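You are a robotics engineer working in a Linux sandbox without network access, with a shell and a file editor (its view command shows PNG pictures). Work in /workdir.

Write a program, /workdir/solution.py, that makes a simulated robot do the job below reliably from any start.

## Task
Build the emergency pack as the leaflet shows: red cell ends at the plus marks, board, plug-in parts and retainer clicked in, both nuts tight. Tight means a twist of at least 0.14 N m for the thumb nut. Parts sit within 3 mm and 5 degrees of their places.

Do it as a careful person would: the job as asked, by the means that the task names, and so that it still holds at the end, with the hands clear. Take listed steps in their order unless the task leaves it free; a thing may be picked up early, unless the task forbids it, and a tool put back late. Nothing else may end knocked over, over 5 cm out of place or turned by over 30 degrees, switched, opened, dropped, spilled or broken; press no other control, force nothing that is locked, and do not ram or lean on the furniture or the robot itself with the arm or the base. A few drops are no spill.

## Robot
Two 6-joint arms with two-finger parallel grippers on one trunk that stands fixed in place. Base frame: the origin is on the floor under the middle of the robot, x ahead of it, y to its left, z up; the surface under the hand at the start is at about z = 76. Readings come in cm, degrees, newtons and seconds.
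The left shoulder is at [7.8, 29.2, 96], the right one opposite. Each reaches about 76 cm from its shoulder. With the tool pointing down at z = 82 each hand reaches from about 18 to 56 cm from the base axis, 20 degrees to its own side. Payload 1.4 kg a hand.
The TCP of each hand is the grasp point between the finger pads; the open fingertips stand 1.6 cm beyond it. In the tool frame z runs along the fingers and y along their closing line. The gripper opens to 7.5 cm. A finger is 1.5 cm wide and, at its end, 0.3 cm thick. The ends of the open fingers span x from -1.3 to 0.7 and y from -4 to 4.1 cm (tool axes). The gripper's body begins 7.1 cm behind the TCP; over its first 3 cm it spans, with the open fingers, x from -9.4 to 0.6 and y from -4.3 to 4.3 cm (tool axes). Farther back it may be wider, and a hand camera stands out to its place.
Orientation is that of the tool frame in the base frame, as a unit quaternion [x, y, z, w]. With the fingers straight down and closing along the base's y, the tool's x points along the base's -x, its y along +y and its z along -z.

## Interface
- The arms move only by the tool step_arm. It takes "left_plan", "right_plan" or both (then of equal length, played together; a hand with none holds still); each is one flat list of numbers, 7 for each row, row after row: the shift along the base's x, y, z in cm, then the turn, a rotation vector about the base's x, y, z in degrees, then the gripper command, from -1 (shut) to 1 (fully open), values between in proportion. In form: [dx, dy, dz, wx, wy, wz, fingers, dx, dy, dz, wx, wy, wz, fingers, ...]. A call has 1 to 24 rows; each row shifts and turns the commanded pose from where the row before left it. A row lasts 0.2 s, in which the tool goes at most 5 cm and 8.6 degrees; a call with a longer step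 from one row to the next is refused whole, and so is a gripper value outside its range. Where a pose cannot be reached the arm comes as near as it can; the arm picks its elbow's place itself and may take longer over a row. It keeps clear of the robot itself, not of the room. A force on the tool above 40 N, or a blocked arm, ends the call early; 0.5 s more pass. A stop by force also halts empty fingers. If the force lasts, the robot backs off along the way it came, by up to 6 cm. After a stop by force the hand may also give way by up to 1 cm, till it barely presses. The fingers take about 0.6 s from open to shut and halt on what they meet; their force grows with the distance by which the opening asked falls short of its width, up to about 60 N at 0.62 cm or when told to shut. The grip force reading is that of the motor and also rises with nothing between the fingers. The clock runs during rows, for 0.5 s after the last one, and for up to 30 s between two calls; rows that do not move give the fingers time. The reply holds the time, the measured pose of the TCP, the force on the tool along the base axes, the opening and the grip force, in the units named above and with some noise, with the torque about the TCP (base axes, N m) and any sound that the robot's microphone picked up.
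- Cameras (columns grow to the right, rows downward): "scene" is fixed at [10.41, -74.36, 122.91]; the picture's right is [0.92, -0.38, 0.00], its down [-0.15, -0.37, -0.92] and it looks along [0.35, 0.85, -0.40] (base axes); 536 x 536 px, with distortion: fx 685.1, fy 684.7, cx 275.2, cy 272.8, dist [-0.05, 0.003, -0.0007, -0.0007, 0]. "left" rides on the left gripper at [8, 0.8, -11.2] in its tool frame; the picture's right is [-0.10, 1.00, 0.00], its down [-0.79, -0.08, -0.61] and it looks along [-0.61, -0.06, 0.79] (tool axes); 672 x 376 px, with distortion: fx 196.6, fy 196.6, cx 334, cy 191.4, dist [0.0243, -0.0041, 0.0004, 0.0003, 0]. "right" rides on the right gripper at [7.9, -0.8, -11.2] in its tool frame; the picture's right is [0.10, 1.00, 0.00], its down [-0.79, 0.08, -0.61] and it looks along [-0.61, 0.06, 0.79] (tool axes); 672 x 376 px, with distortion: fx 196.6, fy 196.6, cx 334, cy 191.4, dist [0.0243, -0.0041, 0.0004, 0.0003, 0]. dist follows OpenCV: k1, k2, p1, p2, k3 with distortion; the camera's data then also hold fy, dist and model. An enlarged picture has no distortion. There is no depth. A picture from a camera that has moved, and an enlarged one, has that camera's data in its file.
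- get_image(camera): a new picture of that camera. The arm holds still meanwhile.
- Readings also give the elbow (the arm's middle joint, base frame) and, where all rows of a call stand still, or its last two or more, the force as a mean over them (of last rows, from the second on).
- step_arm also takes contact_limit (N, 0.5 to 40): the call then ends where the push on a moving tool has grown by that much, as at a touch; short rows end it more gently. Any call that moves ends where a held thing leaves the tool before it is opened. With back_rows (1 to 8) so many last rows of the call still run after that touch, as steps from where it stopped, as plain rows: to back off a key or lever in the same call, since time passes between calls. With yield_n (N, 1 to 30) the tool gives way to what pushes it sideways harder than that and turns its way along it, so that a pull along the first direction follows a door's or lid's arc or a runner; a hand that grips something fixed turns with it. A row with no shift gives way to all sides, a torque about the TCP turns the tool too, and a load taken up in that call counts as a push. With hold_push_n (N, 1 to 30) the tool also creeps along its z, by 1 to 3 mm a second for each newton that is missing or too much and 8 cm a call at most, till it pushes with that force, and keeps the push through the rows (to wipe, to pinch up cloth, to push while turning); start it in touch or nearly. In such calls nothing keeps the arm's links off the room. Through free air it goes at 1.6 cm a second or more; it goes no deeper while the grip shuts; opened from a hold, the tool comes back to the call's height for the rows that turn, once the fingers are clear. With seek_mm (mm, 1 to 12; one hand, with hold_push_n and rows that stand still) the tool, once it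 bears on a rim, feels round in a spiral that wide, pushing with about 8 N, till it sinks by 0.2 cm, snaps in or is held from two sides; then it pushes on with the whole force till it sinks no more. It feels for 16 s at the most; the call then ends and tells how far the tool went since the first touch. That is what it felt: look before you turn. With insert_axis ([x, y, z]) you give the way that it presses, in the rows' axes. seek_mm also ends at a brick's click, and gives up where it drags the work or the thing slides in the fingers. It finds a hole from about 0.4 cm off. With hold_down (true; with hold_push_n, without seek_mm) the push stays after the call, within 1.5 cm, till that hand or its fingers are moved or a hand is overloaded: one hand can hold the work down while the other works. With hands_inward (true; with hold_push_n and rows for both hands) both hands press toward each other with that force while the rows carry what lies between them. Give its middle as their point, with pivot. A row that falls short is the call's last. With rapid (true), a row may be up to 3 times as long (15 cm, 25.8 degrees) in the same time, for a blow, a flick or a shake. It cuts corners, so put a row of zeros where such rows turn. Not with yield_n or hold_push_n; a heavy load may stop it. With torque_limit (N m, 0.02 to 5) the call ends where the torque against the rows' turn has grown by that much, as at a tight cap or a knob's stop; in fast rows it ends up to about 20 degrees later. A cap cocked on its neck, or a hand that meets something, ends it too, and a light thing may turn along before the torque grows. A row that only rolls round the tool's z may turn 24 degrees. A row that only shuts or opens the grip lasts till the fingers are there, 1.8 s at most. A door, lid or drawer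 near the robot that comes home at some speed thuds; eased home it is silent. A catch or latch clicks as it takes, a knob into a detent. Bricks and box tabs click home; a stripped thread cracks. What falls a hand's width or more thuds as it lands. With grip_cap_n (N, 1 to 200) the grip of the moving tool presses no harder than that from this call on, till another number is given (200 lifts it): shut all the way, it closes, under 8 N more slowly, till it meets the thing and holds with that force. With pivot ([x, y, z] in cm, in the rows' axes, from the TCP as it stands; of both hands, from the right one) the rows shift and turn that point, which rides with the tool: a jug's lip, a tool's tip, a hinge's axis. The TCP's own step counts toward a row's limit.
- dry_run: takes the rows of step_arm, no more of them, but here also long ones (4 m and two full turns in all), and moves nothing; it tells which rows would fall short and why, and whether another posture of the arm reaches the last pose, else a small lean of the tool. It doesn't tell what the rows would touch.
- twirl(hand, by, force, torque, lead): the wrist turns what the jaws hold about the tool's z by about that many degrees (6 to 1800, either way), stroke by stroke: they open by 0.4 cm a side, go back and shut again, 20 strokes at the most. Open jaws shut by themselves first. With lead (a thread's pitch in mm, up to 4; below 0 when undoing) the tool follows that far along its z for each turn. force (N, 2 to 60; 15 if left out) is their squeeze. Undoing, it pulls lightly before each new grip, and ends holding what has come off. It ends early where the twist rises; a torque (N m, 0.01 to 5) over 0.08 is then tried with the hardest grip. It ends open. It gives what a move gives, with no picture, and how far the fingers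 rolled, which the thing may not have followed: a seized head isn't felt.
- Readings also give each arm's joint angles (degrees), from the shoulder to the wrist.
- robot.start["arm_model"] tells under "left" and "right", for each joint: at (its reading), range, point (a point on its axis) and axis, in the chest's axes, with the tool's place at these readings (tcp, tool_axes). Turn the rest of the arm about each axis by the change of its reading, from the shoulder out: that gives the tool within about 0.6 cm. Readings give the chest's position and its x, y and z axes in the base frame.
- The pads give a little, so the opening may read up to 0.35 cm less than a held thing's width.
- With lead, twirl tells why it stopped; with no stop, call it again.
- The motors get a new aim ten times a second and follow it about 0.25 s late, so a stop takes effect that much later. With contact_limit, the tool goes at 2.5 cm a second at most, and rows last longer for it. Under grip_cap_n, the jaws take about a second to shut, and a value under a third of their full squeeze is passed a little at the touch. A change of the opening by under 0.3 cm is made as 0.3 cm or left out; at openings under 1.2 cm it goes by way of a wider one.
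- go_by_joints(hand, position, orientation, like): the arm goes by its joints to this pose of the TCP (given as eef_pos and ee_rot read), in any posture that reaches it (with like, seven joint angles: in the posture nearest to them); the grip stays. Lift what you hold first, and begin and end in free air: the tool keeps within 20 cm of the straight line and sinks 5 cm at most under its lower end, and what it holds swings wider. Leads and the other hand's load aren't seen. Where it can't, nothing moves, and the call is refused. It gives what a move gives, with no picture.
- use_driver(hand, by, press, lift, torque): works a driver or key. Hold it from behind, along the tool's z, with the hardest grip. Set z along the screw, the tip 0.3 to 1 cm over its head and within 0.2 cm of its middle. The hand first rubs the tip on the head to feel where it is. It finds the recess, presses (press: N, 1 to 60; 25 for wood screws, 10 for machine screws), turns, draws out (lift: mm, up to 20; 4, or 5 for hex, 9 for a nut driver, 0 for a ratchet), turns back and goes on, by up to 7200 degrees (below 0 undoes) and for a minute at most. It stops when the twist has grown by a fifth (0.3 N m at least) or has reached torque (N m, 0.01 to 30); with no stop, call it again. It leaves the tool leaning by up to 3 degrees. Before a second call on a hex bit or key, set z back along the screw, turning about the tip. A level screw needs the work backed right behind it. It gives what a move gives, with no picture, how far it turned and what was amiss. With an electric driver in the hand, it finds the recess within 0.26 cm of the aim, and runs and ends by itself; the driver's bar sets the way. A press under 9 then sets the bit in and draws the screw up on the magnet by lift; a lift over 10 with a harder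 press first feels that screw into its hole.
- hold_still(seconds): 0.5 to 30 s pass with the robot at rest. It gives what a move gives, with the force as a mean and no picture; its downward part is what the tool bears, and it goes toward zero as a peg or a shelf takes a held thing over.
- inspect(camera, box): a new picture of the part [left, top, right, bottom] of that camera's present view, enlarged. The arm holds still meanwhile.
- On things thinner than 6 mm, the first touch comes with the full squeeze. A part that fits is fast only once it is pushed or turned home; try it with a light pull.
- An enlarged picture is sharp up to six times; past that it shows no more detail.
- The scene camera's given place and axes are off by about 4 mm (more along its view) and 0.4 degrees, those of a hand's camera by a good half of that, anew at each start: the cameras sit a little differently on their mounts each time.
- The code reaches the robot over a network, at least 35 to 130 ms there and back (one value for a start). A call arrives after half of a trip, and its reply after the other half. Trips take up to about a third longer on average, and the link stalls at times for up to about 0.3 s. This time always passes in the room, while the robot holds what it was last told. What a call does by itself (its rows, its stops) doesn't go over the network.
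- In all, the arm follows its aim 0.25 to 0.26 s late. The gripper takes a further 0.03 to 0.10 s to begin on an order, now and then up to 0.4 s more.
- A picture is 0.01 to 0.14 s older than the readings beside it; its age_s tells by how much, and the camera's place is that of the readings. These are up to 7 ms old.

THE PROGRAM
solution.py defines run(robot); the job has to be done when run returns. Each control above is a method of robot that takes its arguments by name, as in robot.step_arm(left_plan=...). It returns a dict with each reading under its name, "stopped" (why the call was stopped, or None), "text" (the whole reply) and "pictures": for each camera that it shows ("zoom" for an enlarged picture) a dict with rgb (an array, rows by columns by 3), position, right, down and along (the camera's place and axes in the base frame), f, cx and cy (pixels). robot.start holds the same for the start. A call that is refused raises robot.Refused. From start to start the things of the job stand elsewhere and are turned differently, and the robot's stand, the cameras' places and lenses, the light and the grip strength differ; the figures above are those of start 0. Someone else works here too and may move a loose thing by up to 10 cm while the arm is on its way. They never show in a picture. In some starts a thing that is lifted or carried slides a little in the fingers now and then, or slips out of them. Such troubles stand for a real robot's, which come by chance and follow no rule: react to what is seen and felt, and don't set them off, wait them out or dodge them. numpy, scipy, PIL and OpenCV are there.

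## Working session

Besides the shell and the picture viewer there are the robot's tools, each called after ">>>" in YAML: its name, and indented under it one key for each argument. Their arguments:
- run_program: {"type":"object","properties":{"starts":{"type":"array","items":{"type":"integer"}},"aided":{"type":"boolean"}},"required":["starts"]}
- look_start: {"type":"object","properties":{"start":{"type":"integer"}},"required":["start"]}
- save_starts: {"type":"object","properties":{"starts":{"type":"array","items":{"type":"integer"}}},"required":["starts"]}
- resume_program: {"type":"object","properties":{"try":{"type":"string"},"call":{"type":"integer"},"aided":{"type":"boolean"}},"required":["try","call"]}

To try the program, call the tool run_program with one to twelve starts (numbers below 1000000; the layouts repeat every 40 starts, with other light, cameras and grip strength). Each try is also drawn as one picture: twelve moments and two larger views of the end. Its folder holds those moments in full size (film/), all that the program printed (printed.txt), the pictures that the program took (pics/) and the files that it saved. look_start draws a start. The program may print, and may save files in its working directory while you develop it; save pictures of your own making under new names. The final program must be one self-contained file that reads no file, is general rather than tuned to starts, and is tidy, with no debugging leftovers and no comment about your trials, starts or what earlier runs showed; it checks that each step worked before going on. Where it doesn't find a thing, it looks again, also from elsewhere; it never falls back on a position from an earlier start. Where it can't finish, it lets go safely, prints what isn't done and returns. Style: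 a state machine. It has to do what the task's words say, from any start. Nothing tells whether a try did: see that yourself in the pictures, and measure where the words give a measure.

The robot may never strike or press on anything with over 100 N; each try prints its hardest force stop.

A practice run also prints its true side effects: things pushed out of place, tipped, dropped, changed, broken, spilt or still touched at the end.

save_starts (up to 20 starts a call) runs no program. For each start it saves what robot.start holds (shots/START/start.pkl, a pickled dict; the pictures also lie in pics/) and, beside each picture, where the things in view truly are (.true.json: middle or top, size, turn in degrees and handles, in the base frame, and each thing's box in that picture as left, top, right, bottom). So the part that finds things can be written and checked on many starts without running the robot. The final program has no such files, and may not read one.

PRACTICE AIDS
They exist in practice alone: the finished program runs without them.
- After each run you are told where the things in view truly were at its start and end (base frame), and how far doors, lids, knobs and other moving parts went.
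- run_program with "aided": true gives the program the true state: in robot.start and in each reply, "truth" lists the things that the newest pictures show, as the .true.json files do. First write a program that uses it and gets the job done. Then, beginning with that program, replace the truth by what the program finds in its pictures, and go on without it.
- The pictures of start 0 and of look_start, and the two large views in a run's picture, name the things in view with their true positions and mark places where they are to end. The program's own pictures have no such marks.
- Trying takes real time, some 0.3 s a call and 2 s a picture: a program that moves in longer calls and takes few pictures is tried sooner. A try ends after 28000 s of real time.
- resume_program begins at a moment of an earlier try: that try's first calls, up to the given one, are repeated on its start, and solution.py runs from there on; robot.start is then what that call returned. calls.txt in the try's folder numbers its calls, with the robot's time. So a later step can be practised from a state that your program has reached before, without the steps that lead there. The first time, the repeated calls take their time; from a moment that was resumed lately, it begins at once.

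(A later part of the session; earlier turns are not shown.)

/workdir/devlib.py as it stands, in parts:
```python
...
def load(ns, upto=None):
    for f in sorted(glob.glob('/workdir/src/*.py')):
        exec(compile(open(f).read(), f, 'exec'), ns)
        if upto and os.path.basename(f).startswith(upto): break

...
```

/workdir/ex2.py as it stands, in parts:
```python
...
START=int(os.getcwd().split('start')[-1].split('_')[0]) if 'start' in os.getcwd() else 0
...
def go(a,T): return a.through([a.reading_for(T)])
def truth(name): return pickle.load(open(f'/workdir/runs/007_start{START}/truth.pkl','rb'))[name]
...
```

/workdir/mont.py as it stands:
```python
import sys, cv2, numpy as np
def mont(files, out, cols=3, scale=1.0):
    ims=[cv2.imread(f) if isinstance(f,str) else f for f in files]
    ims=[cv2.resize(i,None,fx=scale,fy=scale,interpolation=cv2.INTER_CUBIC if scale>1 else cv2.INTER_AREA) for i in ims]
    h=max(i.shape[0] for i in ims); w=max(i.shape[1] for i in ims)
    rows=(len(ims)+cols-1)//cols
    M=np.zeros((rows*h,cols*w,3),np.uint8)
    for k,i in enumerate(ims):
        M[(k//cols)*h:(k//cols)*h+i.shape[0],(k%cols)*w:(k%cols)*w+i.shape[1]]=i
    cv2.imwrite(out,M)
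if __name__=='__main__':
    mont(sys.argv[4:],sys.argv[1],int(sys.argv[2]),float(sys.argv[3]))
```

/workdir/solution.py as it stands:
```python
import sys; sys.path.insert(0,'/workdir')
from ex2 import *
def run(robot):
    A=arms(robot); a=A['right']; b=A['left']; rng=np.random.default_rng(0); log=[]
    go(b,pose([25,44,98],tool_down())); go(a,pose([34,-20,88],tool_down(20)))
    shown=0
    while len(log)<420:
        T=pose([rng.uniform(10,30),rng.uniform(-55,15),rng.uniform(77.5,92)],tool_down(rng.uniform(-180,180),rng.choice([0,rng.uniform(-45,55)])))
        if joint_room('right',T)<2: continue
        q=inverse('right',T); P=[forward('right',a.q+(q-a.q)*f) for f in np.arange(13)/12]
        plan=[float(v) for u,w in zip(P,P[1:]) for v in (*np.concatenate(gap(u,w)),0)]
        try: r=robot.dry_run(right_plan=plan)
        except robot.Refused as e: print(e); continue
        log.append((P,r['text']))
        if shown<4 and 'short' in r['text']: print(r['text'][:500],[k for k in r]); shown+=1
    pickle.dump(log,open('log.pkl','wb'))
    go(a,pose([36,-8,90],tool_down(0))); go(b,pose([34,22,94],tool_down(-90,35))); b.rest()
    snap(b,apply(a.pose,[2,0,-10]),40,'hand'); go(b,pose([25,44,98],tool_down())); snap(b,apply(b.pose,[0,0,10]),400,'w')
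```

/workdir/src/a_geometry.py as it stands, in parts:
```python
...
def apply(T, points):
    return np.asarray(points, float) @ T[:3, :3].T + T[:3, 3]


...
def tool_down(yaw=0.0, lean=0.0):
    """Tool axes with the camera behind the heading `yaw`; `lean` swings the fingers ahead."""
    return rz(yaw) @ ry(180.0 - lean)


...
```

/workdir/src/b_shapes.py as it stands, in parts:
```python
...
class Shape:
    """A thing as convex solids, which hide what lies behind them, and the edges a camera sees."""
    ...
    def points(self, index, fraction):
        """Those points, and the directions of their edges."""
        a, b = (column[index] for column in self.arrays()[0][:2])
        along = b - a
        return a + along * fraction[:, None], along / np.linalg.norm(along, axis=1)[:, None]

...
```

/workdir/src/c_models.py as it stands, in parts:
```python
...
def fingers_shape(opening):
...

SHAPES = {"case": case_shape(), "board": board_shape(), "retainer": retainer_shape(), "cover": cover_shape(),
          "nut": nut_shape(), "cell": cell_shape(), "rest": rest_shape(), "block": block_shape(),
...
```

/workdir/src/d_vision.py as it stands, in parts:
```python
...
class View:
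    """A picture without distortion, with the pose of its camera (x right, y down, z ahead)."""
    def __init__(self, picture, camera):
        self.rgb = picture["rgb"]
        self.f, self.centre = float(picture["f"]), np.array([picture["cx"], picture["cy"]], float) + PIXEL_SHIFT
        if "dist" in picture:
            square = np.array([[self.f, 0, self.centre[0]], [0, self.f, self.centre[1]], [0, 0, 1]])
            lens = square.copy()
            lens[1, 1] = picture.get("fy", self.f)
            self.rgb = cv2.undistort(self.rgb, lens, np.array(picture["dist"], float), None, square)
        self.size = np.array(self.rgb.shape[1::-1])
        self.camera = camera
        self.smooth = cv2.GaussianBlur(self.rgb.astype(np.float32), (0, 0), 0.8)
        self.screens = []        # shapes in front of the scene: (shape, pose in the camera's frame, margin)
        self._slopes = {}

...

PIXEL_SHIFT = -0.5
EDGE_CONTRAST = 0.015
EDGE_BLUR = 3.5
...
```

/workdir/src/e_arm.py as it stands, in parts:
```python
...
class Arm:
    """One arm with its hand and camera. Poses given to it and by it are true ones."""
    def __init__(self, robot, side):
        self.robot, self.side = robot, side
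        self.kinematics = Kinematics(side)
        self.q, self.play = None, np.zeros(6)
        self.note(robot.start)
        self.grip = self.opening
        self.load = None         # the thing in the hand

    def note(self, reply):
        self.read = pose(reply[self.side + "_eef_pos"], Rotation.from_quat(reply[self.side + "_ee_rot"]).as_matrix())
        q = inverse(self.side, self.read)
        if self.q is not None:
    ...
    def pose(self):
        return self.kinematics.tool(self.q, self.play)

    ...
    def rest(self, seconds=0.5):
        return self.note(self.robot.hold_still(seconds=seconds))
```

```bash
cd /workdir && R=runs/004_start0; python3 mont.py tmp/m.png 3 0.75 $R/000_case_0_1.png $R/001_bay_0_4.png $R/008_ret_0_5.png $R/009_fuse_0_6.png $R/010_block_0_2.png $R/011_main_0_6.png $R/020_board_120_1.png $R/021_board_120_3.png $R/024_sidez1.png; cat tmp/k2.py; cat runs/007_start0/solution.py
```

```text
from metro import *
D=pickle.load(open('tmp/kin.pkl','rb'))
def torques(side,q):
    p,a,T=arm_frames(side,q)
    coms=[( (p[1]+p[2])/2,1.0,1),((p[2]+p[3])/2,0.8,2),((p[3]+p[4])/2,0.4,3),(apply(T,[-3,0,-11]),0.7,5)]
    return np.array([sum(m*np.cross(c-p[j],[0,0,-9.81])@a[j]/100 for c,m,k in coms if k>=j) for j in range(6)])
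FE={'off':(lambda r:np.eye(6),4),'sag':(lambda r:np.diag(r['tau']),1),'back':(lambda r:np.diag(r['dir']),.5),'scale':(lambda r:np.diag((r['q']-[40,40,110,20,90,0])/100),2),
 'sin':(lambda r:np.diag(np.sin(np.radians(r['q']))),1),'cos':(lambda r:np.diag(np.cos(np.radians(r['q']))),1),'gs':(lambda r:np.diag(np.tanh(r['tau']/0.05)),.5)}
def fit(key,use,verbose=False,msig=(.05,.05,.1,.3,.3,.3),minsup=0.67):
    d=D[key]; side=key[1]; R=d['rec']; prev=None; dr=np.zeros(6)
    for r in R:
        r['tau']=torques(side,r['q'])
        if prev is not None: dr=np.where(np.abs(r['q']-prev)>0.15,np.sign(r['q']-prev),dr)
        r['dir']=dr; prev=r['q']
        r['W']=np.linalg.cholesky(np.linalg.inv(np.linalg.inv(r['H'])+np.diag(np.square([.02,.02,.02,.1,.05,.05])))).T
        r['F']=np.hstack([FE[u][0](r) for u in use]); r['fix']=inv(forward(side,r['q']))@r['T']
    R=[r for r in R if r['support']>minsup]; n=6*len(use)
    sig=np.concatenate([[FE[u][1]]*6 for u in use]+[msig,[.05,.05,.02,.05,.05,.3]]); x=np.zeros(len(sig))
    def err(r,dq,m,t):
        E=inv(nudge(d['T0'],t))@forward(side,r['q']+dq)@r['fix']@nudge(d['M'],m)@r['C']; return np.append(E[:3,3],rotvec(E))
    for it in range(6):
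        H=np.diag(1/sig**2); g=-x/sig**2; E=[]; chi=[]
        for r in R:
            v=np.concatenate([r['F']@x[:n],x[n:]]); e=err(r,*v.reshape(3,6)); E.append(e)
            if it<2:
                J=np.array([(err(r,*(v+1e-3*k).reshape(3,6))-e)/1e-3 for k in np.eye(18)]).T; r['J']=r['W']@np.hstack([J[:,:6]@r['F'],J[:,6:]])
            w=r['W']@e; c=np.linalg.norm(w); chi.append(c); k=1/(1+(c/4)**2) if it else 1; H+=k*r['J'].T@r['J']; g-=k*r['J'].T@w
        x+=np.linalg.solve(H,g)
    E=np.array(E)
    print(key,'+'.join(use),len(R),'chi',round(np.median(chi),1),'mad',(1.48*np.median(np.abs(E),0)).round(3),'m',x[n:n+6])
    print('      ',*[f'{u} {x[6*i:6*i+6]}' for i,u in enumerate(use)])
    if verbose:
        for r,e in zip(R,E): print(r['tag'],round(r['support'],2),r['q'].round(1),e)
    return x,E,R
if __name__=='__main__':
  fit((12,'left'),('off',),True)
  for key in list(D)[2:6]:
    for use in (('off','sag'),('off','sag','back'),('off','sag','back','gs'),('off','sag','back','sin','cos')): fit(key,use)
import sys; sys.path.insert(0,'/workdir')
from exlib import *
def run(robot):
    e=Ex(robot); rng=np.random.default_rng(1)
    e.upd(robot.get_image(camera='scene'))
    tr={k:v[0] for k,v in e.truth.items()}
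    print(list(tr))
    C=tr['pack case']; c=np.array(C['centre'],float); c[2]=77
    pickle.dump(e.truth,open('truth.pkl','wb'))
    for side in ('left','right'):
        other='right' if side=='left' else 'left'
        e.joint(other,pose([24,-42*SIDE[other],98],tool_down(0,0)))
        e.fingers(side,-0.6); e.snap(side,'fing',apply(e.pose(side),[0,0,0]),3.5); e.fingers(side,1)
        M=mount(side); n=0; cands=[]
        while len(cands)<32:
            az=heading(c-arm_base(side)); yaw=az+rng.uniform(-115,115); lean=rng.uniform(-35,35); R=tool_down(yaw,lean)@rx(rng.uniform(-25,25))
            off=rng.uniform(10,30); d=R@M[:3,:3]@np.array([rng.uniform(-.3,.3),-math.sin(math.radians(off)),math.cos(math.radians(off))])
            T=pose(c+np.array([0,rng.uniform(-5,5),0])-d*rng.uniform(20,34)-R@M[:3,3],R)
            if joint_room(side,T)<4 or T[2,3]<85 or -d[2]<0.6: continue
            P=apply(T,[[0,0,0],[9,0,-12],[-9,0,-8],[0,0,-17],[-4,0,-24]])
            if P[:,0].min()<20 or P[:,0].max()>c[0]+12 or (P[:,1]*-SIDE[side]).min()<-15: continue
            cands.append((inverse(side,T),T))
        q=e.q(side)
        while cands:
            k=int(np.argmin([np.abs(a-q).max() for a,_ in cands])); q,T=cands.pop(k)
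            e.joint(side,T); e.upd(robot.hold_still(seconds=0.5))
            e.snap(side,'c',c,1.6)
            if len(cands)%8==0:
                for dv in ([0.5,0,0],[-0.5,0,0],[0,0.5,0],[0,-0.5,0]):
                    e.line(side,shifted(e.cmd[side],dv)); e.upd(robot.hold_still(seconds=0.5)); e.snap(side,'d',c,2.5)
        e.save()
```

View /workdir/tmp/m.png

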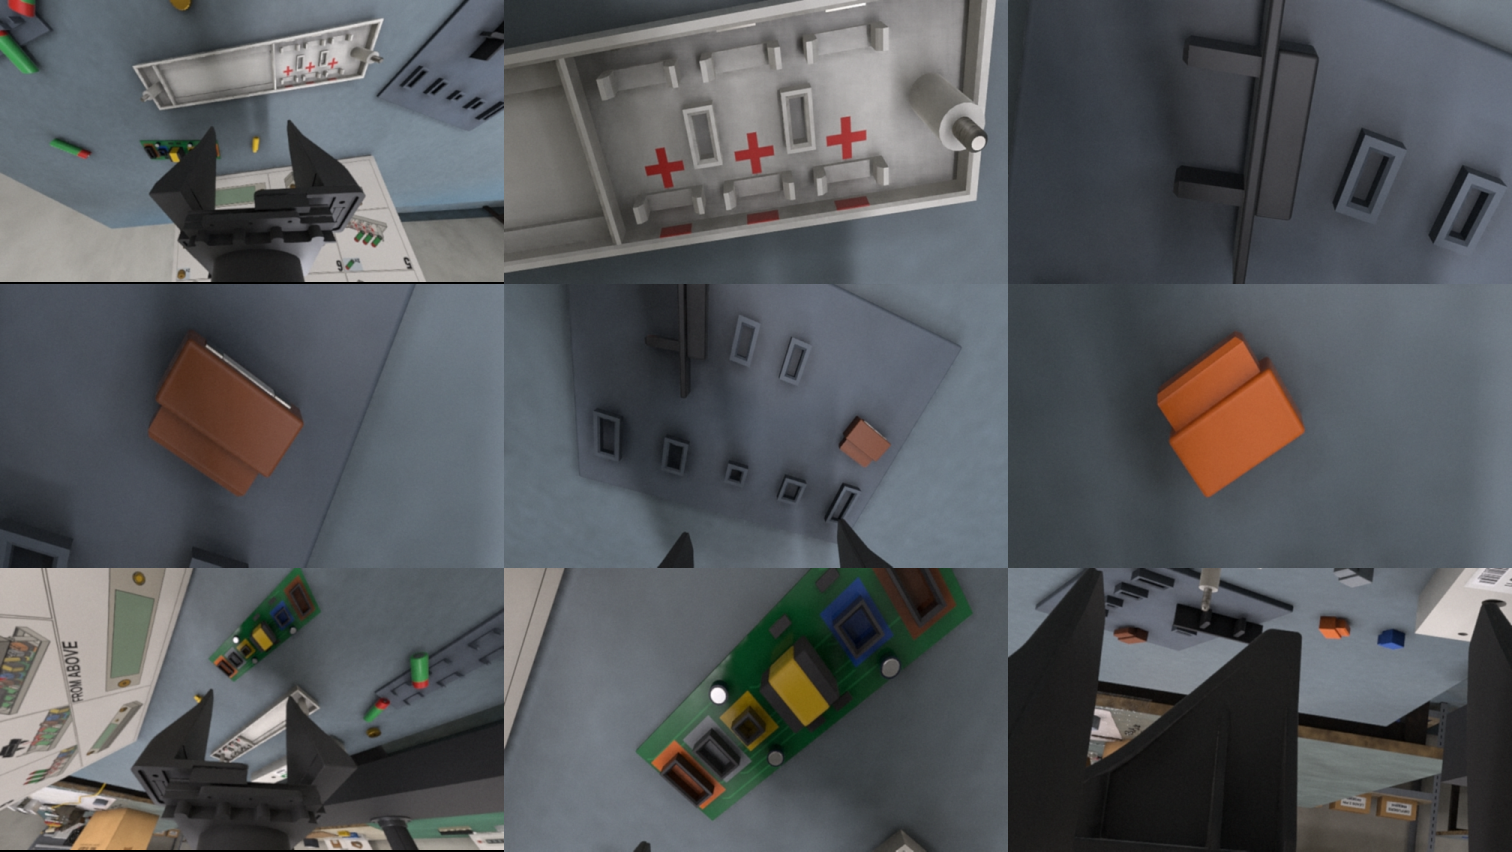

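```bash
cd /workdir && python3 - <<'E'
import pickle
for i in range(20):
    s=pickle.load(open(f'shots/{i}/start.pkl','rb'))
    print(i,s['left_eef_pos'],s['right_eef_pos'],s['chest position'],s['left_ee_rot'],s['right_ee_rot'],[ (round(s['pictures'][k]['f'],1),s['pictures'][k]['cx'],s['pictures'][k]['cy']) for k in ('left','right')])
print(s.keys(), s['pictures']['left'].keys())
E
cat tmp/k1.py; cat runs/011_start16/pics/*zoom.json | head -c 1500
```

```text
0 [27.97, 18.22, 102.76] [26.13, -7.77, 99.73] [0.0, 0.01, 96.0] [0.001, 1.0, 0.0, -0.002] [-0.001, 1.0, 0.002, 0.0] [(196.6, 334.0, 191.4), (196.6, 334.0, 191.4)]
1 [32.3, 28.58, 97.66] [26.96, -4.24, 100.26] [-0.01, 0.01, 96.0] [0.0, 1.0, 0.003, 0.002] [-0.001, 1.0, 0.002, -0.001] [(196.6, 334.0, 191.4), (196.6, 334.0, 191.4)]
2 [27.17, 44.41, 97.54] [30.53, -13.45, 100.36] [-0.0, 0.02, 96.01] [-0.001, 1.0, 0.003, 0.0] [-0.001, 1.0, 0.002, 0.0] [(196.6, 334.0, 191.4), (196.6, 334.0, 191.4)]
3 [30.36, 14.14, 97.56] [30.69, -13.44, 97.62] [0.0, -0.0, 96.0] [0.001, 1.0, 0.001, 0.002] [-0.002, 1.0, 0.0, 0.003] [(196.6, 334.0, 191.4), (196.6, 334.0, 191.4)]
4 [31.74, 10.49, 97.58] [28.53, -17.37, 100.36] [-0.0, -0.0, 96.0] [0.002, 1.0, -0.004, 0.002] [-0.001, 1.0, 0.003, 0.0] [(196.6, 334.0, 191.4), (196.6, 334.0, 191.4)]
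5 [25.45, 9.92, 102.58] [31.12, -12.31, 99.64] [0.01, 0.01, 96.01] [0.001, 1.0, -0.003, 0.0] [-0.002, 1.0, 0.0, 0.001] [(196.6, 334.0, 191.4), (196.6, 334.0, 191.4)]
6 [27.07, 44.58, 97.42] [28.29, -17.78, 101.94] [0.01, 0.0, 96.0] [-0.001, 1.0, 0.005, 0.0] [-0.001, 1.0, 0.004, 0.003] [(196.6, 334.0, 191.4), (196.6, 334.0, 191.4)]
7 [30.41, 13.67, 97.69] [26.29, -46.19, 97.55] [0.01, 0.02, 95.99] [0.001, 1.0, -0.002, -0.001] [0.002, 1.0, -0.004, 0.0] [(196.6, 334.0, 191.4), (196.6, 334.0, 191.4)]
8 [29.53, 15.68, 97.55] [28.27, -42.93, 97.35] [-0.0, -0.01, 96.01] [0.002, 1.0, 0.001, 0.001] [0.001, 1.0, -0.004, 0.0] [(196.6, 334.0, 191.4), (196.6, 334.0, 191.4)]
9 [34.28, 19.59, 97.58] [28.7, -42.08, 97.3] [0.0, -0.02, 96.0] [0.001, 1.0, -0.002, 0.0] [0.001, 1.0, -0.004, -0.001] [(196.6, 334.0, 191.4), (196.6, 334.0, 191.4)]
10 [30.83, 12.84, 97.69] [29.48, -15.74, 97.66] [0.01, 0.01, 96.0] [0.001, 1.0, -0.003, 0.001] [-0.001, 1.0, 0.002, 0.0] [(196.6, 334.0, 191.4), (196.6, 334.0, 191.4)]
11 [29.29, 15.94, 97.58] [30.65, -13.41, 97.57] [-0.0, -0.03, 95.97] [0.001, 1.0, -0.002, -0.001] [-0.001, 1.0, 0.004, 0.002] [(196.6, 334.0, 191.4), (196.6, 334.0, 191.4)]
12 [31.52, 23.74, 100.22] [26.36, -7.34, 97.58] [0.02, -0.0, 96.02] [0.001, 1.0, -0.003, 0.0] [-0.001, 1.0, 0.004, 0.001] [(196.6, 334.0, 191.4), (196.6, 334.0, 191.4)]
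13 [26.94, 45.4, 97.57] [25.49, -47.51, 97.66] [-0.0, -0.0, 95.98] [-0.001, 1.0, 0.004, 0.001] [0.002, 1.0, -0.004, -0.001] [(196.6, 334.0, 191.4), (196.6, 334.0, 191.4)]
14 [24.53, 47.88, 97.56] [31.69, -10.78, 97.66] [0.01, 0.02, 96.0] [-0.001, 1.0, 0.004, 0.0] [-0.002, 1.0, 0.0, 0.002] [(196.6, 334.0, 191.4), (196.6, 334.0, 191.4)]
15 [31.3, 11.48, 97.58] [31.57, -11.03, 97.59] [-0.0, 0.0, 96.0] [0.002, 1.0, -0.003, -0.001] [0.0, 1.0, 0.004, 0.001] [(196.6, 334.0, 191.4), (196.6, 334.0, 191.4)]
16 [26.58, 6.15, 97.6] [33.44, -20.89, 97.56] [-0.01, 0.01, 96.01] [0.002, 1.0, -0.004, -0.001] [-0.002, 1.0, 0.002, -0.001] [(196.6, 334.0, 191.4), (196.6, 334.0, 191.4)]
17 [31.07, 24.32, 97.57] [26.95, -4.71, 97.59] [-0.0, -0.01, 96.0] [0.001, 1.0, -0.001, 0.0] [-0.002, 1.0, 0.001, 0.002] [(196.6, 334.0, 191.4), (196.6, 334.0, 191.4)]
18 [23.86, 48.61, 101.12] [27.92, -43.44, 100.31] [0.0, 0.0, 96.0] [-0.002, 1.0, 0.004, 0.0] [0.002, 1.0, -0.005, 0.001] [(196.6, 334.0, 191.4), (196.6, 334.0, 191.4)]
19 [26.8, 5.7, 97.57] [28.64, -17.18, 103.16] [0.0, -0.01, 96.0] [0.001, 1.0, 0.0, 0.002] [-0.001, 1.0, 0.003, 0.0] [(196.6, 334.0, 191.4), (196.6, 334.0, 191.4)]
dict_keys(['stopped', 'text', 't', 'left_eef_pos', 'left_ee_rot', 'left_force', 'left_ft_torque', 'left_opening', 'left_grip_force', 'left_joint angles', 'left_elbow', 'right_eef_pos', 'right_ee_rot', 'right_force', 'right_ft_torque', 'right_opening', 'right_grip_force', 'right_joint angles', 'right_elbow', 'chest position', 'chest axes', 'pictures', 'arm_model']) dict_keys(['position', 'right', 'down', 'along', 'f', 'cx', 'cy', 'fy', 'dist', 'model', 'age_s', 'rgb'])
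from metro import *
from exlib import mount
import time
case=SHAPES['case']; rng=np.random.default_rng(0); out={}
for st in (0,3,12,16):
    L=pickle.load(open(f'runs/007_start{st}/log.pkl','rb')); tr=pickle.load(open(f'runs/007_start{st}/truth.pkl','rb'))['pack case'][0]
    T0=pose([*tr['centre'][:2],76],rz(tr['yaw']))
    for side in SIDE:
        es=[e for e in L if e['side']==side]
        v=View(es[0]['pic'],mount(side)); f=fit_edges(fingers_shape(es[0]['opening']),np.eye(4),[v],[.2,.2,.2,.25,.25,.25],(14,8,5,3))
        M=inv(f.pose)@mount(side); print(st,side,'fingers',round(f.support,2),f.pose[:3,3],rotvec(f.pose))
        rec=[]; E=np.eye(4); t=time.time()
        for e in es[1:]:
            v=View(e['pic'],e['T']@M); v.screens=[(fingers_shape(e['opening']),inv(M),0.15)]
            best=fit_edges(case,E@T0,[v],[2,2,2,6,6,6],(10,6,4,3))
            if best.support<0.55:
                for _,T in search_edges(case,[E@T0@pose(rotation=rz(a)) for a in range(-6,7,2)],v,3,4,2):
                    f=fit_edges(case,T,[v],[2,2,2,6,6,6],(8,6,4,3))
                    if f.support>best.support: best=f
            for k in range(4):
                f=fit_edges(case,nudge(best.pose,rng.normal(size=6)*[.1,.1,.3,2,.5,.3]),[v],[2,2,2,6,6,6],(6,4,3))
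                if f.support>best.support: best=f
            if best.support>0.5: E=best.pose@inv(T0)
            rec.append(dict(tag=e['tag'],q=e['q'],T=e['T'],C=inv(v.camera)@best.pose,H=best.information,support=best.support,count=best.count))
        print(np.array([r['support'] for r in rec]),round(time.time()-t))
        out[st,side]=dict(rec=rec,M=M,T0=T0)
pickle.dump(out,open('tmp/kin.pkl','wb'))
{"position": [35.16, 34.25, 98.71], "right": [0.9897, -0.0899, 0.1118], "down": [-0.1318, -0.2629, 0.9558], "along": [-0.0565, -0.9606, -0.2721], "f": 678.2, "cx": 295.4, "cy": -45.7, "age_s": 0.046}
```

```bash
cd /workdir && python3 - <<'E'
import re
p='src/d_vision.py'; s=open(p).read()
old=s[s.index('        self.rgb = picture["rgb"]'):s.index('        self.size = np.array')]
new='''        self.rgb = picture["rgb"]
        self.f, self.centre = float(picture["f"]), np.array([picture["cx"], picture["cy"]], float) - 0.5
'''
s=s.replace(old,new).replace('PIXEL_SHIFT = -0.5\n','')
s=s.replace('''        self.smooth = cv2.GaussianBlur(self.rgb.astype(np.float32), (0, 0), 0.8)
''','''        self.smooth = cv2.GaussianBlur(self.rgb.astype(np.float32), (0, 0), 0.8)
''')
open(p,'w').write(s)
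p='src/e_arm.py'; s=open(p).read()
s+='''
    def picture(self, box):
        """An enlarged picture of a part of the hand camera's view."""
        reply = self.robot.inspect(camera=self.side, box=[int(round(v)) for v in box])
        view = View(reply["pictures"]["zoom"], self.camera)
        view.posture = (self.side, self.q, self.play)
        tool = inv(self.kinematics.mount)
        view.screens = [(fingers_shape(self.opening), tool, 0.08), (GRIPPER_BODY, tool, 0.2)]
        return view

    def look(self, points, margin=0.5, most=6.0):
        """A picture, enlarged as far as it still shows these points."""
        seen = apply(inv(self.camera), np.reshape(points, (-1, 3)))
        depth = np.maximum(seen[:, 2:], 3.0)
        pixels, pad = seen[:, :2] / depth * self.focus + self.image_centre, margin / depth * self.focus
        low, high = np.clip([(pixels - pad).min(0), (pixels + pad).max(0)], 0, self.image_size)
        size = self.image_size * np.clip(((high - low) / self.image_size).max(), 1 / most, 1)
        corner = np.clip((low + high - size) / 2, 0, self.image_size - size)
        return self.picture([*corner, *(corner + size)])
'''
s=s.replace('''        self.load = None         # the thing in the hand
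''','''        self.load = None         # the thing in the hand
        lens = robot.start["pictures"][side]
        self.focus, self.image_centre = float(lens["f"]), np.array([lens["cx"], lens["cy"]], float)
        self.image_size = np.array(lens["rgb"].shape[1::-1], float)
''')
open(p,'w').write(s)
p='src/c_models.py'; s=open(p).read()
s=s.replace('''SHAPES = {"case"''','''GRIPPER_BODY = Shape().box(-9.4, 0.6, -4.3, 4.3, -14, -7.1).box(-7.5, 0.6, -5.9, 5.9, -7.1, -4.5)
SHAPES = {"case"''')
open(p,'w').write(s)
E
cat > solution.py <<'E'
import sys; sys.path.insert(0,'/workdir')
from ex2 import *
ST=[((30,32,99),0,-10),((33,16,98),-60,5),((44,12,96),-25,15),((46,34,97),10,15),((32,46,97),50,-5)]
def run(robot):
    A={s:Arm(robot,s) for s in SIDE}; log=[]; truth={}
    def mirror(s,p,yaw,lean): return pose([p[0],-SIDE[s]*p[1],p[2]],tool_down(-SIDE[s]*yaw,lean))
    class R:
        def __getattr__(self,k): return getattr(robot,k)
        def inspect(self,**kw):
            r=robot.inspect(**kw); self.last=r
            for t in r.get('truth',[]): truth[t['name'],tuple(t['centre'])]=t
            return r
    rr=R()
    for a in A.values(): a.robot=rr
    def shot(a,box,tag):
        v=a.picture(box); log.append(dict(tag=tag,side=a.side,q=a.q,play=a.play,opening=a.opening,pic=rr.last['pictures']['zoom']))
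    for s,a in A.items():
        a.grip=1.5; r=go(a,mirror(s,(25,44,98),0,0)); a.rest()
        v=a.look(apply(a.pose,[-0.7,0,0]),3.3); log.append(dict(tag='fing',side=s,q=a.q,play=a.play,opening=a.opening,pic=rr.last['pictures']['zoom']))
    for s,a in A.items():
        a.grip=0.3 if START%2 else 7.5
        for st in ST:
            r=go(a,mirror(s,*st)); a.rest()
            if r['stopped']: print(r['stopped'])
            shot(a,[0,0,672,376],'wide'); shot(a,[16,0,352,188],'l'); shot(a,[320,0,656,188],'r')
        go(a,mirror(s,(25,44,98),0,0))
    pickle.dump((log,list(truth.values())),open('log.pkl','wb')); print(len(truth),r['t'])
E
```

```text
(no output)
```

>>> run_program:
  starts: [0,1,2,5,7,9,13,14,16,19]
  aided: true

```text
start 0: the program ran to its end; ended at 46 s after 58 calls; force stops 0; side effects: none; picture: runs/012_start0/film.png
truly, at the start (base frame, cm): pack case middle [39.2, 5.8, 78.5], turned -90.0 degrees; battery cell middle [28.8, -13.8, 77.0], turned -136.0 degrees; battery cell middle [32.8, -20.2, 77.3], turned 76.0 degrees; battery cell middle [47.4, -28.1, 76.7], turned -54.0 degrees; pack cover middle [23.3, 9.3, 77.3], turned 94.0 degrees; control board middle [51.4, -9.4, 77.0], turned 81.0 degrees; fuse carrier middle [46.2, 42.2, 77.1], turned -42.0 degrees; current selector middle [24.9, 32.3, 76.6], turned 60.0 degrees; test button middle [51.8, 4.7, 76.5], turned -12.0 degrees; lamp terminal middle [30.6, 19.8, 76.5], turned -35.0 degrees; mains terminal middle [29.5, 31.7, 76.5], turned -156.0 degrees; cell retainer middle [38.3, 32.8, 77.5], turned 163.0 degrees; thumb nut middle [31.4, -0.1, 76.6], turned -91.0 degrees; thumb nut middle [22.3, -11.1, 76.6], turned -122.0 degrees; cell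 rest middle [29.9, -22.1, 76.8], turned -81.0 degrees; kitting block middle [43.8, 35.4, 76.6], turned -117.0 degrees
truly, at the end (base frame, cm): pack case middle [39.2, 5.8, 78.5], turned -90.0 degrees; battery cell middle [28.8, -13.8, 77.0], turned -136.0 degrees; battery cell middle [32.8, -20.2, 77.3], turned 76.0 degrees; battery cell middle [47.4, -28.1, 76.7], turned -54.0 degrees; pack cover middle [23.3, 9.3, 77.3], turned 94.0 degrees; control board middle [51.4, -9.4, 77.0], turned 81.0 degrees; fuse carrier middle [46.2, 42.2, 77.1], turned -42.0 degrees; current selector middle [24.9, 32.3, 76.6], turned 60.0 degrees; test button middle [51.8, 4.7, 76.5], turned -12.0 degrees; lamp terminal middle [30.6, 19.8, 76.5], turned -35.0 degrees; mains terminal middle [29.5, 31.7, 76.5], turned -156.0 degrees; cell retainer middle [38.3, 32.8, 77.5], turned 163.0 degrees; thumb nut middle [31.4, -0.1, 76.6], turned -91.0 degrees; thumb nut middle [22.3, -11.1, 76.6], turned -122.0 degrees; kitting block middle [43.8, 35.4, 76.6], turned -117.0 degrees; cell rest middle [29.9, -22.1, 76.8], turned -81.0 degrees
17 42.9

start 1: the program ran to its end; ended at 43 s after 58 calls; force stops 0; side effects: none; picture: runs/012_start1/film.png
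truly, at the start (base frame, cm): pack case middle [38.1, 7.0, 78.5], turned -85.0 degrees; battery cell middle [46.9, -18.6, 76.7], turned 162.0 degrees; battery cell middle [30.9, -27.7, 76.7], turned 68.0 degrees; battery cell middle [46.9, -25.2, 76.7], turned 140.0 degrees; pack cover middle [22.1, 3.0, 77.3], turned -90.0 degrees; control board middle [57.5, -28.0, 77.0], turned -119.0 degrees; fuse carrier middle [50.6, 48.1, 76.5], turned 139.0 degrees; current selector middle [58.0, 37.9, 76.6], turned -169.0 degrees; test button middle [27.6, 12.9, 76.5], turned -91.0 degrees; lamp terminal middle [26.1, 32.5, 76.5], turned -116.0 degrees; mains terminal middle [52.9, 39.5, 76.5], turned -80.0 degrees; cell retainer middle [34.2, 38.9, 77.5], turned -141.0 degrees; thumb nut middle [28.3, -10.0, 76.6], turned -151.0 degrees; thumb nut middle [29.3, -16.0, 76.6], turned 97.0 degrees; kitting block middle [40.0, 36.0, 76.6], turned -90.0 degrees; cell rest middle [36.0, -20.0, 76.8], turned -90.0 degrees
truly, at the end (base frame, cm): pack case middle [38.1, 7.0, 78.5], turned -85.0 degrees; battery cell middle [46.9, -18.6, 76.7], turned 162.0 degrees; battery cell middle [30.9, -27.7, 76.7], turned 68.0 degrees; battery cell middle [46.9, -25.2, 76.7], turned 140.0 degrees; pack cover middle [22.1, 3.0, 77.3], turned -90.0 degrees; control board middle [57.5, -28.0, 77.0], turned -119.0 degrees; fuse carrier middle [50.6, 48.1, 76.5], turned 139.0 degrees; current selector middle [58.0, 37.9, 76.6], turned -169.0 degrees; test button middle [27.6, 12.9, 76.5], turned -91.0 degrees; lamp terminal middle [26.1, 32.5, 76.5], turned -116.0 degrees; mains terminal middle [52.9, 39.5, 76.5], turned -80.0 degrees; cell retainer middle [34.2, 38.9, 77.5], turned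 -141.0 degrees; thumb nut middle [28.3, -10.0, 76.6], turned -151.0 degrees; thumb nut middle [29.3, -16.0, 76.6], turned 97.0 degrees; kitting block middle [40.0, 36.0, 76.6], turned -90.0 degrees; cell rest middle [36.0, -20.0, 76.8], turned -90.0 degrees
17 40.0

start 2: the program ran to its end; ended at 42 s after 58 calls; force stops 0; side effects: none; picture: runs/012_start2/film.png
truly, at the start (base frame, cm): pack case middle [60.5, -6.8, 78.5], turned 65.0 degrees; battery cell middle [58.6, -27.6, 76.7], turned -166.0 degrees; battery cell middle [51.0, -35.0, 77.5], turned -90.0 degrees; battery cell middle [51.0, -39.0, 77.5], turned -90.0 degrees; pack cover middle [45.4, -9.7, 77.3], turned -98.0 degrees; control board middle [68.3, -38.3, 77.0], turned 117.0 degrees; fuse carrier middle [39.6, 11.1, 76.5], turned -18.0 degrees; current selector middle [68.5, 10.9, 76.6], turned -132.0 degrees; test button middle [72.9, 28.0, 76.5], turned -86.0 degrees; lamp terminal middle [41.2, 26.2, 76.5], turned 123.0 degrees; mains terminal middle [42.6, 15.7, 76.5], turned -7.0 degrees; cell retainer middle [48.1, 27.1, 77.5], turned -169.0 degrees; thumb nut middle [36.8, -8.0, 76.6], turned 147.0 degrees; thumb nut middle [37.2, -25.6, 76.6], turned -74.0 degrees; cell rest middle [51.0, -35.0, 76.8], turned -90.0 degrees; kitting block middle [53.9, 21.7, 76.6], turned -93.0 degrees
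truly, at the end (base frame, cm): pack case middle [60.5, -6.8, 78.5], turned 65.0 degrees; battery cell middle [58.6, -27.6, 76.7], turned -166.0 degrees; battery cell middle [51.0, -35.0, 77.5], turned -90.0 degrees; battery cell middle [51.0, -39.0, 77.5], turned -90.0 degrees; pack cover middle [45.4, -9.7, 77.3], turned -98.0 degrees; control board middle [68.3, -38.3, 77.0], turned 117.0 degrees; fuse carrier middle [39.6, 11.1, 76.5], turned -18.0 degrees; current selector middle [68.5, 10.9, 76.6], turned -132.0 degrees; test button middle [72.9, 28.0, 76.5], turned -86.0 degrees; lamp terminal middle [41.2, 26.2, 76.5], turned 123.0 degrees; mains terminal middle [42.6, 15.7, 76.5], turned -7.0 degrees; cell retainer middle [48.1, 27.1, 77.5], turned -169.0 degrees; thumb nut middle [36.8, -8.0, 76.6], turned 147.0 degrees; thumb nut middle [37.2, -25.6, 76.6], turned -74.0 degrees; cell rest middle [51.0, -35.0, 76.8], turned -90.0 degrees; kitting block middle [53.9, 21.7, 76.6], turned -93.0 degrees
17 38.8

start 5: the program ran to its end; ended at 45 s after 58 calls; force stops 0; side effects: none; picture: runs/012_start5/film.png
truly, at the start (base frame, cm): pack case middle [48.5, 2.2, 78.5], turned -86.0 degrees; battery cell middle [47.7, -17.9, 77.5], turned -92.0 degrees; battery cell middle [47.5, -22.0, 77.5], turned -92.0 degrees; battery cell middle [37.7, -33.7, 76.7], turned 81.0 degrees; pack cover middle [34.9, 7.6, 77.3], turned -109.0 degrees; control board middle [69.3, -15.4, 77.0], turned -142.0 degrees; fuse carrier middle [57.6, 24.2, 76.5], turned 89.0 degrees; current selector middle [50.2, 20.6, 76.6], turned -123.0 degrees; test button middle [45.5, 41.6, 77.1], turned 141.0 degrees; lamp terminal middle [32.5, 37.1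, 76.5], turned 158.0 degrees; mains terminal middle [63.0, -1.4, 76.5], turned -152.0 degrees; cell retainer middle [45.5, 29.0, 77.4], turned -33.0 degrees; thumb nut middle [34.8, -13.9, 76.6], turned -166.0 degrees; thumb nut middle [35.6, -27.6, 76.6], turned 109.0 degrees; cell rest middle [47.5, -22.0, 76.8], turned -92.0 degrees
truly, at the end (base frame, cm): pack case middle [48.5, 2.2, 78.5], turned -86.0 degrees; battery cell middle [47.7, -17.9, 77.5], turned -92.0 degrees; battery cell middle [47.5, -22.0, 77.5], turned -92.0 degrees; battery cell middle [37.7, -33.7, 76.7], turned 81.0 degrees; pack cover middle [34.9, 7.6, 77.3], turned -109.0 degrees; control board middle [69.3, -15.4, 77.0], turned -142.0 degrees; fuse carrier middle [57.6, 24.2, 76.5], turned 89.0 degrees; current selector middle [50.2, 20.6, 76.6], turned -123.0 degrees; test button middle [45.5, 41.6, 77.1], turned 141.0 degrees; lamp terminal middle [32.5, 37.1, 76.5], turned 158.0 degrees; mains terminal middle [63.0, -1.4, 76.5], turned -152.0 degrees; cell retainer middle [45.5, 29.0, 77.4], turned -33.0 degrees; thumb nut middle [34.8, -13.9, 76.6], turned -166.0 degrees; thumb nut middle [35.6, -27.6, 76.6], turned 109.0 degrees; kitting block middle [51.1, 40.7, 76.6], turned -94.0 degrees; cell rest middle [47.5, -22.0, 76.8], turned -92.0 degrees
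17 41.5

start 7: the program ran to its end; ended at 46 s after 58 calls; force stops 0; side effects: none; picture: runs/012_start7/film.png
truly, at the start (base frame, cm): pack case middle [59.3, 1.4, 78.5], turned 106.0 degrees; battery cell middle [53.7, -17.3, 77.1], turned 176.0 degrees; battery cell middle [56.3, -27.1, 77.0], turned -114.0 degrees; battery cell middle [65.6, -37.8, 76.7], turned 86.0 degrees; pack cover middle [41.9, -0.6, 77.3], turned -92.0 degrees; control board middle [65.0, -19.3, 77.0], turned -14.0 degrees; fuse carrier middle [48.7, 14.8, 76.5], turned -67.0 degrees; current selector middle [40.5, 19.7, 76.6], turned -71.0 degrees; test button middle [65.4, 40.2, 76.7], turned -11.0 degrees; lamp terminal middle [52.2, 41.8, 77.1], turned 3.0 degrees; mains terminal middle [55.4, 32.2, 77.1], turned 10.0 degrees; cell retainer middle [50.7, 37.0, 77.5], turned -150.0 degrees; thumb nut middle [36.8, -19.9, 76.6], turned -163.0 degrees; thumb nut middle [46.4, -35.7, 76.6], turned -33.0 degrees; kitting block middle [55.6, 33.4, 76.6], turned -101.0 degrees; cell rest middle [51.0, -25.0, 76.8], turned -90.0 degrees
truly, at the end (base frame, cm): pack case middle [59.3, 1.4, 78.5], turned 106.0 degrees; battery cell middle [53.7, -17.3, 77.1], turned 176.0 degrees; battery cell middle [56.3, -27.1, 77.0], turned -114.0 degrees; battery cell middle [65.6, -37.8, 76.7], turned 86.0 degrees; pack cover middle [41.9, -0.6, 77.3], turned -92.0 degrees; control board middle [65.0, -19.3, 77.0], turned -14.0 degrees; fuse carrier middle [48.7, 14.8, 76.5], turned -67.0 degrees; current selector middle [40.5, 19.7, 76.6], turned -71.0 degrees; test button middle [65.4, 40.2, 76.7], turned -11.0 degrees; lamp terminal middle [52.2, 41.8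, 77.1], turned 3.0 degrees; mains terminal middle [55.4, 32.2, 77.1], turned 10.0 degrees; cell retainer middle [50.7, 37.0, 77.5], turned -150.0 degrees; thumb nut middle [36.8, -19.9, 76.6], turned -163.0 degrees; thumb nut middle [46.4, -35.7, 76.6], turned -33.0 degrees; cell rest middle [51.0, -25.0, 76.8], turned -90.0 degrees; kitting block middle [55.6, 33.4, 76.6], turned -101.0 degrees
17 42.3

start 9: the program ran to its end; ended at 45 s after 58 calls; force stops 0; side effects: none; picture: runs/012_start9/film.png
truly, at the start (base frame, cm): pack case middle [52.5, 4.6, 78.5], turned -97.0 degrees; battery cell middle [53.2, -20.1, 77.5], turned -87.0 degrees; battery cell middle [39.7, -33.9, 76.7], turned -169.0 degrees; battery cell middle [46.6, -13.5, 76.7], turned -86.0 degrees; pack cover middle [39.6, 5.5, 77.3], turned -85.0 degrees; control board middle [66.0, -12.9, 77.0], turned -96.0 degrees; fuse carrier middle [59.1, 50.8, 76.5], turned -27.0 degrees; current selector middle [61.7, 17.7, 76.6], turned -78.0 degrees; test button middle [68.7, 0.1, 76.5], turned 73.0 degrees; lamp terminal middle [43.8, 23.7, 76.5], turned 34.0 degrees; mains terminal middle [59.4, 21.7, 76.5], turned 8.0 degrees; cell retainer middle [44.2, 30.3, 76.9], turned -139.0 degrees; thumb nut middle [38.6, -13.8, 76.6], turned 102.0 degrees; thumb nut middle [36.1, -19.4, 76.6], turned 6.0 degrees; kitting block middle [55.0, 36.0, 76.6], turned -90.0 degrees; cell rest middle [53.5, -24.2, 76.8], turned -87.0 degrees
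truly, at the end (base frame, cm): pack case middle [52.5, 4.6, 78.5], turned -97.0 degrees; battery cell middle [53.2, -20.1, 77.5], turned -87.0 degrees; battery cell middle [39.7, -33.9, 76.7], turned -169.0 degrees; battery cell middle [46.6, -13.5, 76.7], turned -86.0 degrees; pack cover middle [39.6, 5.5, 77.3], turned -85.0 degrees; control board middle [66.0, -12.9, 77.0], turned -96.0 degrees; fuse carrier middle [59.1, 50.8, 76.5], turned -27.0 degrees; current selector middle [61.7, 17.7, 76.6], turned -78.0 degrees; test button middle [68.7, 0.1, 76.5], turned 73.0 degrees; lamp terminal middle [43.8, 23.7, 76.5], turned 34.0 degrees; mains terminal middle [59.4, 21.7, 76.5], turned 8.0 degrees; cell retainer middle [44.2, 30.3, 76.9], turned -139.0 degrees; thumb nut middle [38.6, -13.8, 76.6], turned 102.0 degrees; thumb nut middle [36.1, -19.4, 76.6], turned 6.0 degrees; kitting block middle [55.0, 36.0, 76.6], turned -90.0 degrees; cell rest middle [53.5, -24.2, 76.8], turned -87.0 degrees
16 41.8

start 13: the program ran to its end; ended at 39 s after 58 calls; force stops 0; side effects: none; picture: runs/012_start13/film.png
truly, at the start (base frame, cm): pack case middle [60.6, -6.2, 78.5], turned -79.0 degrees; battery cell middle [53.3, -26.3, 76.7], turned 1.0 degrees; battery cell middle [59.4, -29.6, 76.7], turned 27.0 degrees; battery cell middle [55.1, -38.5, 76.7], turned 164.0 degrees; pack cover middle [39.8, -10.3, 77.3], turned -73.0 degrees; control board middle [66.3, -33.3, 77.0], turned -83.0 degrees; fuse carrier middle [36.5, 30.5, 76.5], turned -61.0 degrees; current selector middle [67.1, 16.3, 76.6], turned -29.0 degrees; test button middle [41.4, 12.2, 76.5], turned -62.0 degrees; lamp terminal middle [66.6, 36.3, 76.5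], turned -13.0 degrees; mains terminal middle [54.7, 30.4, 77.1], turned 83.0 degrees; cell retainer middle [49.1, 12.3, 77.5], turned 130.0 degrees; thumb nut middle [39.5, -30.8, 76.6], turned -149.0 degrees; thumb nut middle [48.1, -45.4, 76.6], turned -53.0 degrees; cell rest middle [49.1, -33.6, 76.8], turned -91.0 degrees; kitting block middle [55.0, 21.0, 76.6], turned -90.0 degrees
truly, at the end (base frame, cm): pack case middle [60.6, -6.2, 78.5], turned -79.0 degrees; battery cell middle [53.3, -26.3, 76.7], turned 1.0 degrees; battery cell middle [59.4, -29.6, 76.7], turned 27.0 degrees; battery cell middle [55.1, -38.5, 76.7], turned 164.0 degrees; pack cover middle [39.8, -10.3, 77.3], turned -73.0 degrees; control board middle [66.3, -33.3, 77.0], turned -83.0 degrees; fuse carrier middle [36.5, 30.5, 76.5], turned -61.0 degrees; current selector middle [67.1, 16.3, 76.6], turned -29.0 degrees; test button middle [41.4, 12.2, 76.5], turned -62.0 degrees; lamp terminal middle [66.6, 36.3, 76.5], turned -13.0 degrees; mains terminal middle [54.7, 30.4, 77.1], turned 83.0 degrees; cell retainer middle [49.1, 12.3, 77.5], turned 130.0 degrees; thumb nut middle [39.5, -30.8, 76.6], turned -149.0 degrees; thumb nut middle [48.1, -45.4, 76.6], turned -53.0 degrees; cell rest middle [49.1, -33.6, 76.8], turned -91.0 degrees; kitting block middle [55.0, 21.0, 76.6], turned -90.0 degrees
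16 36.2

start 14: the program ran to its end; ended at 43 s after 58 calls; force stops 0; side effects: none; picture: runs/012_start14/film.png
truly, at the start (base frame, cm): pack case middle [51.1, 4.5, 78.5], turned -117.0 degrees; battery cell middle [54.7, -16.8, 76.7], turned -123.0 degrees; battery cell middle [42.6, -20.5, 77.1], turned 13.0 degrees; battery cell middle [41.1, -32.2, 77.4], turned 78.0 degrees; pack cover middle [34.2, 8.4, 77.3], turned 85.0 degrees; control board middle [59.8, -27.1, 77.0], turned -171.0 degrees; fuse carrier middle [76.4, 37.3, 76.5], turned 68.0 degrees; current selector middle [39.9, 26.0, 76.6], turned -63.0 degrees; test button middle [57.4, 21.5, 77.1], turned 3.0 degrees; lamp terminal middle [50.1, 28.7, 77.1], turned 99.0 degrees; mains terminal middle [51.9, 45.1, 76.5], turned 111.0 degrees; cell retainer middle [37.5, 33.6, 76.9], turned 5.0 degrees; thumb nut middle [35.2, -14.8, 76.6], turned -149.0 degrees; thumb nut middle [34.4, -24.2, 76.6], turned -3.0 degrees; cell rest middle [44.4, -28.8, 76.8], turned -100.0 degrees; kitting block middle [50.4, 30.4, 76.6], turned -91.0 degrees
truly, at the end (base frame, cm): pack case middle [51.1, 4.5, 78.5], turned -117.0 degrees; battery cell middle [54.7, -16.8, 76.7], turned -123.0 degrees; battery cell middle [42.6, -20.5, 77.1], turned 13.0 degrees; battery cell middle [41.1, -32.2, 77.4], turned 78.0 degrees; pack cover middle [34.2, 8.4, 77.3], turned 85.0 degrees; control board middle [59.8, -27.1, 77.0], turned -171.0 degrees; fuse carrier middle [76.4, 37.3, 76.5], turned 68.0 degrees; current selector middle [39.9, 26.0, 76.6], turned -63.0 degrees; test button middle [57.4, 21.5, 77.1], turned 3.0 degrees; lamp terminal middle [50.1, 28.7, 77.1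], turned 99.0 degrees; mains terminal middle [51.9, 45.1, 76.5], turned 111.0 degrees; cell retainer middle [37.5, 33.6, 76.9], turned 5.0 degrees; thumb nut middle [35.2, -14.8, 76.6], turned -149.0 degrees; thumb nut middle [34.4, -24.2, 76.6], turned -3.0 degrees; cell rest middle [44.4, -28.8, 76.8], turned -100.0 degrees; kitting block middle [50.4, 30.4, 76.6], turned -91.0 degrees
16 40.0

start 16: the program ran to its end; ended at 47 s after 58 calls; force stops 0; side effects: none; picture: runs/012_start16/film.png
truly, at the start (base frame, cm): pack case middle [35.0, -3.0, 78.5], turned -90.0 degrees; battery cell middle [29.0, -22.5, 76.7], turned 169.0 degrees; battery cell middle [30.4, -34.5, 77.5], turned -101.0 degrees; battery cell middle [26.5, -42.0, 77.1], turned 152.0 degrees; pack cover middle [22.7, -2.1, 77.3], turned -90.0 degrees; control board middle [43.0, -30.8, 77.0], turned -68.0 degrees; fuse carrier middle [19.4, 22.4, 76.5], turned 157.0 degrees; current selector middle [42.9, 4.2, 76.6], turned -47.0 degrees; test button middle [40.7, 9.8, 76.5], turned -124.0 degrees; lamp terminal middle [40.4, 31.6, 77.1], turned -8.0 degrees; mains terminal middle [28.7, -4.9, 76.5], turned -43.0 degrees; cell retainer middle [34.9, 17.6, 77.5], turned -120.0 degrees; thumb nut middle [34.3, -23.2, 76.6], turned 98.0 degrees; cell rest middle [30.4, -34.5, 76.8], turned -101.0 degrees; kitting block middle [34.8, 26.7, 76.6], turned -74.0 degrees; leaflet middle [63.0, -4.0, 89.3], turned -100.0 degrees
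truly, at the end (base frame, cm): pack case middle [35.0, -3.0, 78.5], turned -90.0 degrees; battery cell middle [29.0, -22.5, 76.7], turned 169.0 degrees; battery cell middle [30.4, -34.5, 77.5], turned -101.0 degrees; battery cell middle [26.5, -42.0, 77.1], turned 152.0 degrees; pack cover middle [22.7, -2.1, 77.3], turned -90.0 degrees; control board middle [43.0, -30.8, 77.0], turned -68.0 degrees; fuse carrier middle [19.4, 22.4, 76.5], turned 157.0 degrees; current selector middle [42.9, 4.2, 76.6], turned -47.0 degrees; test button middle [40.7, 9.8, 76.5], turned -124.0 degrees; lamp terminal middle [40.4, 31.6, 77.1], turned -8.0 degrees; mains terminal middle [28.7, -4.9, 76.5], turned -43.0 degrees; cell retainer middle [34.9, 17.6, 77.5], turned -120.0 degrees; thumb nut middle [34.3, -23.2, 76.6], turned 98.0 degrees; thumb nut middle [17.8, -44.6, 76.6], turned 12.0 degrees; cell rest middle [30.4, -34.5, 76.8], turned -101.0 degrees; kitting block middle [34.8, 26.7, 76.6], turned -74.0 degrees
17 43.1

start 19: the program ran to its end; ended at 43 s after 58 calls; force stops 0; side effects: none; picture: runs/012_start19/film.png
truly, at the start (base frame, cm): pack case middle [55.0, -3.0, 78.5], turned -90.0 degrees; battery cell middle [43.0, -14.0, 76.7], turned -94.0 degrees; battery cell middle [50.5, -34.2, 77.5], turned -89.0 degrees; battery cell middle [55.8, -22.1, 76.7], turned -37.0 degrees; pack cover middle [40.5, 7.4, 77.3], turned 84.0 degrees; control board middle [71.6, -26.8, 77.0], turned 91.0 degrees; fuse carrier middle [43.0, 28.7, 76.5], turned -30.0 degrees; current selector middle [48.2, 7.1, 76.6], turned 97.0 degrees; test button middle [62.5, 38.3, 77.1], turned -33.0 degrees; lamp terminal middle [63.0, -13.6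, 76.5], turned 145.0 degrees; mains terminal middle [49.1, -10.7, 76.5], turned -148.0 degrees; cell retainer middle [52.2, 21.4, 77.5], turned 124.0 degrees; thumb nut middle [40.1, -22.3, 76.6], turned -137.0 degrees; thumb nut middle [44.6, -21.9, 76.6], turned 165.0 degrees; cell rest middle [50.5, -34.2, 76.8], turned -89.0 degrees; kitting block middle [56.5, 29.3, 76.6], turned -85.0 degrees
truly, at the end (base frame, cm): pack case middle [55.0, -3.0, 78.5], turned -90.0 degrees; battery cell middle [43.0, -14.0, 76.7], turned -94.0 degrees; battery cell middle [50.5, -34.2, 77.5], turned -89.0 degrees; battery cell middle [55.8, -22.1, 76.7], turned -37.0 degrees; pack cover middle [40.5, 7.4, 77.3], turned 84.0 degrees; control board middle [71.6, -26.8, 77.0], turned 91.0 degrees; fuse carrier middle [43.0, 28.7, 76.5], turned -30.0 degrees; current selector middle [48.2, 7.1, 76.6], turned 97.0 degrees; test button middle [62.5, 38.3, 77.1], turned -33.0 degrees; lamp terminal middle [63.0, -13.6, 76.5], turned 145.0 degrees; mains terminal middle [49.1, -10.7, 76.5], turned -148.0 degrees; cell retainer middle [52.2, 21.4, 77.5], turned 124.0 degrees; thumb nut middle [40.1, -22.3, 76.6], turned -137.0 degrees; thumb nut middle [44.6, -21.9, 76.6], turned 165.0 degrees; cell rest middle [50.5, -34.2, 76.8], turned -89.0 degrees; kitting block middle [56.5, 29.3, 76.6], turned -85.0 degrees
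16 39.6
```

```bash
cd /workdir && cat > tmp/s1.py <<'E'
import pickle,cv2,sys
from mont import mont
ims=[]
for st in (14,7):
    L,tr=pickle.load(open(f'runs/012_start{st}/log.pkl','rb'))
    ims+=[e['pic']['rgb'][:,:,::-1] for e in L if e['tag']=='wide' and (e['side']=='left')==(st==14)]
    ims+=[[e['pic']['rgb'][:,:,::-1] for e in L if e['tag']=='fing'][0]]
    print([t for t in tr if t['name']=='leaflet'])
mont(ims,'tmp/m.png',3,0.8)
E
./py tmp/s1.py
```

```text
[]
[{'name': 'leaflet', 'centre': [80.4, 9.7, 89.3], 'size': [42.0, 19.3, 26.5], 'yaw': -96.0, 'tilt': 0, 'foot_top_z': [76.0, 102.5]}]
```

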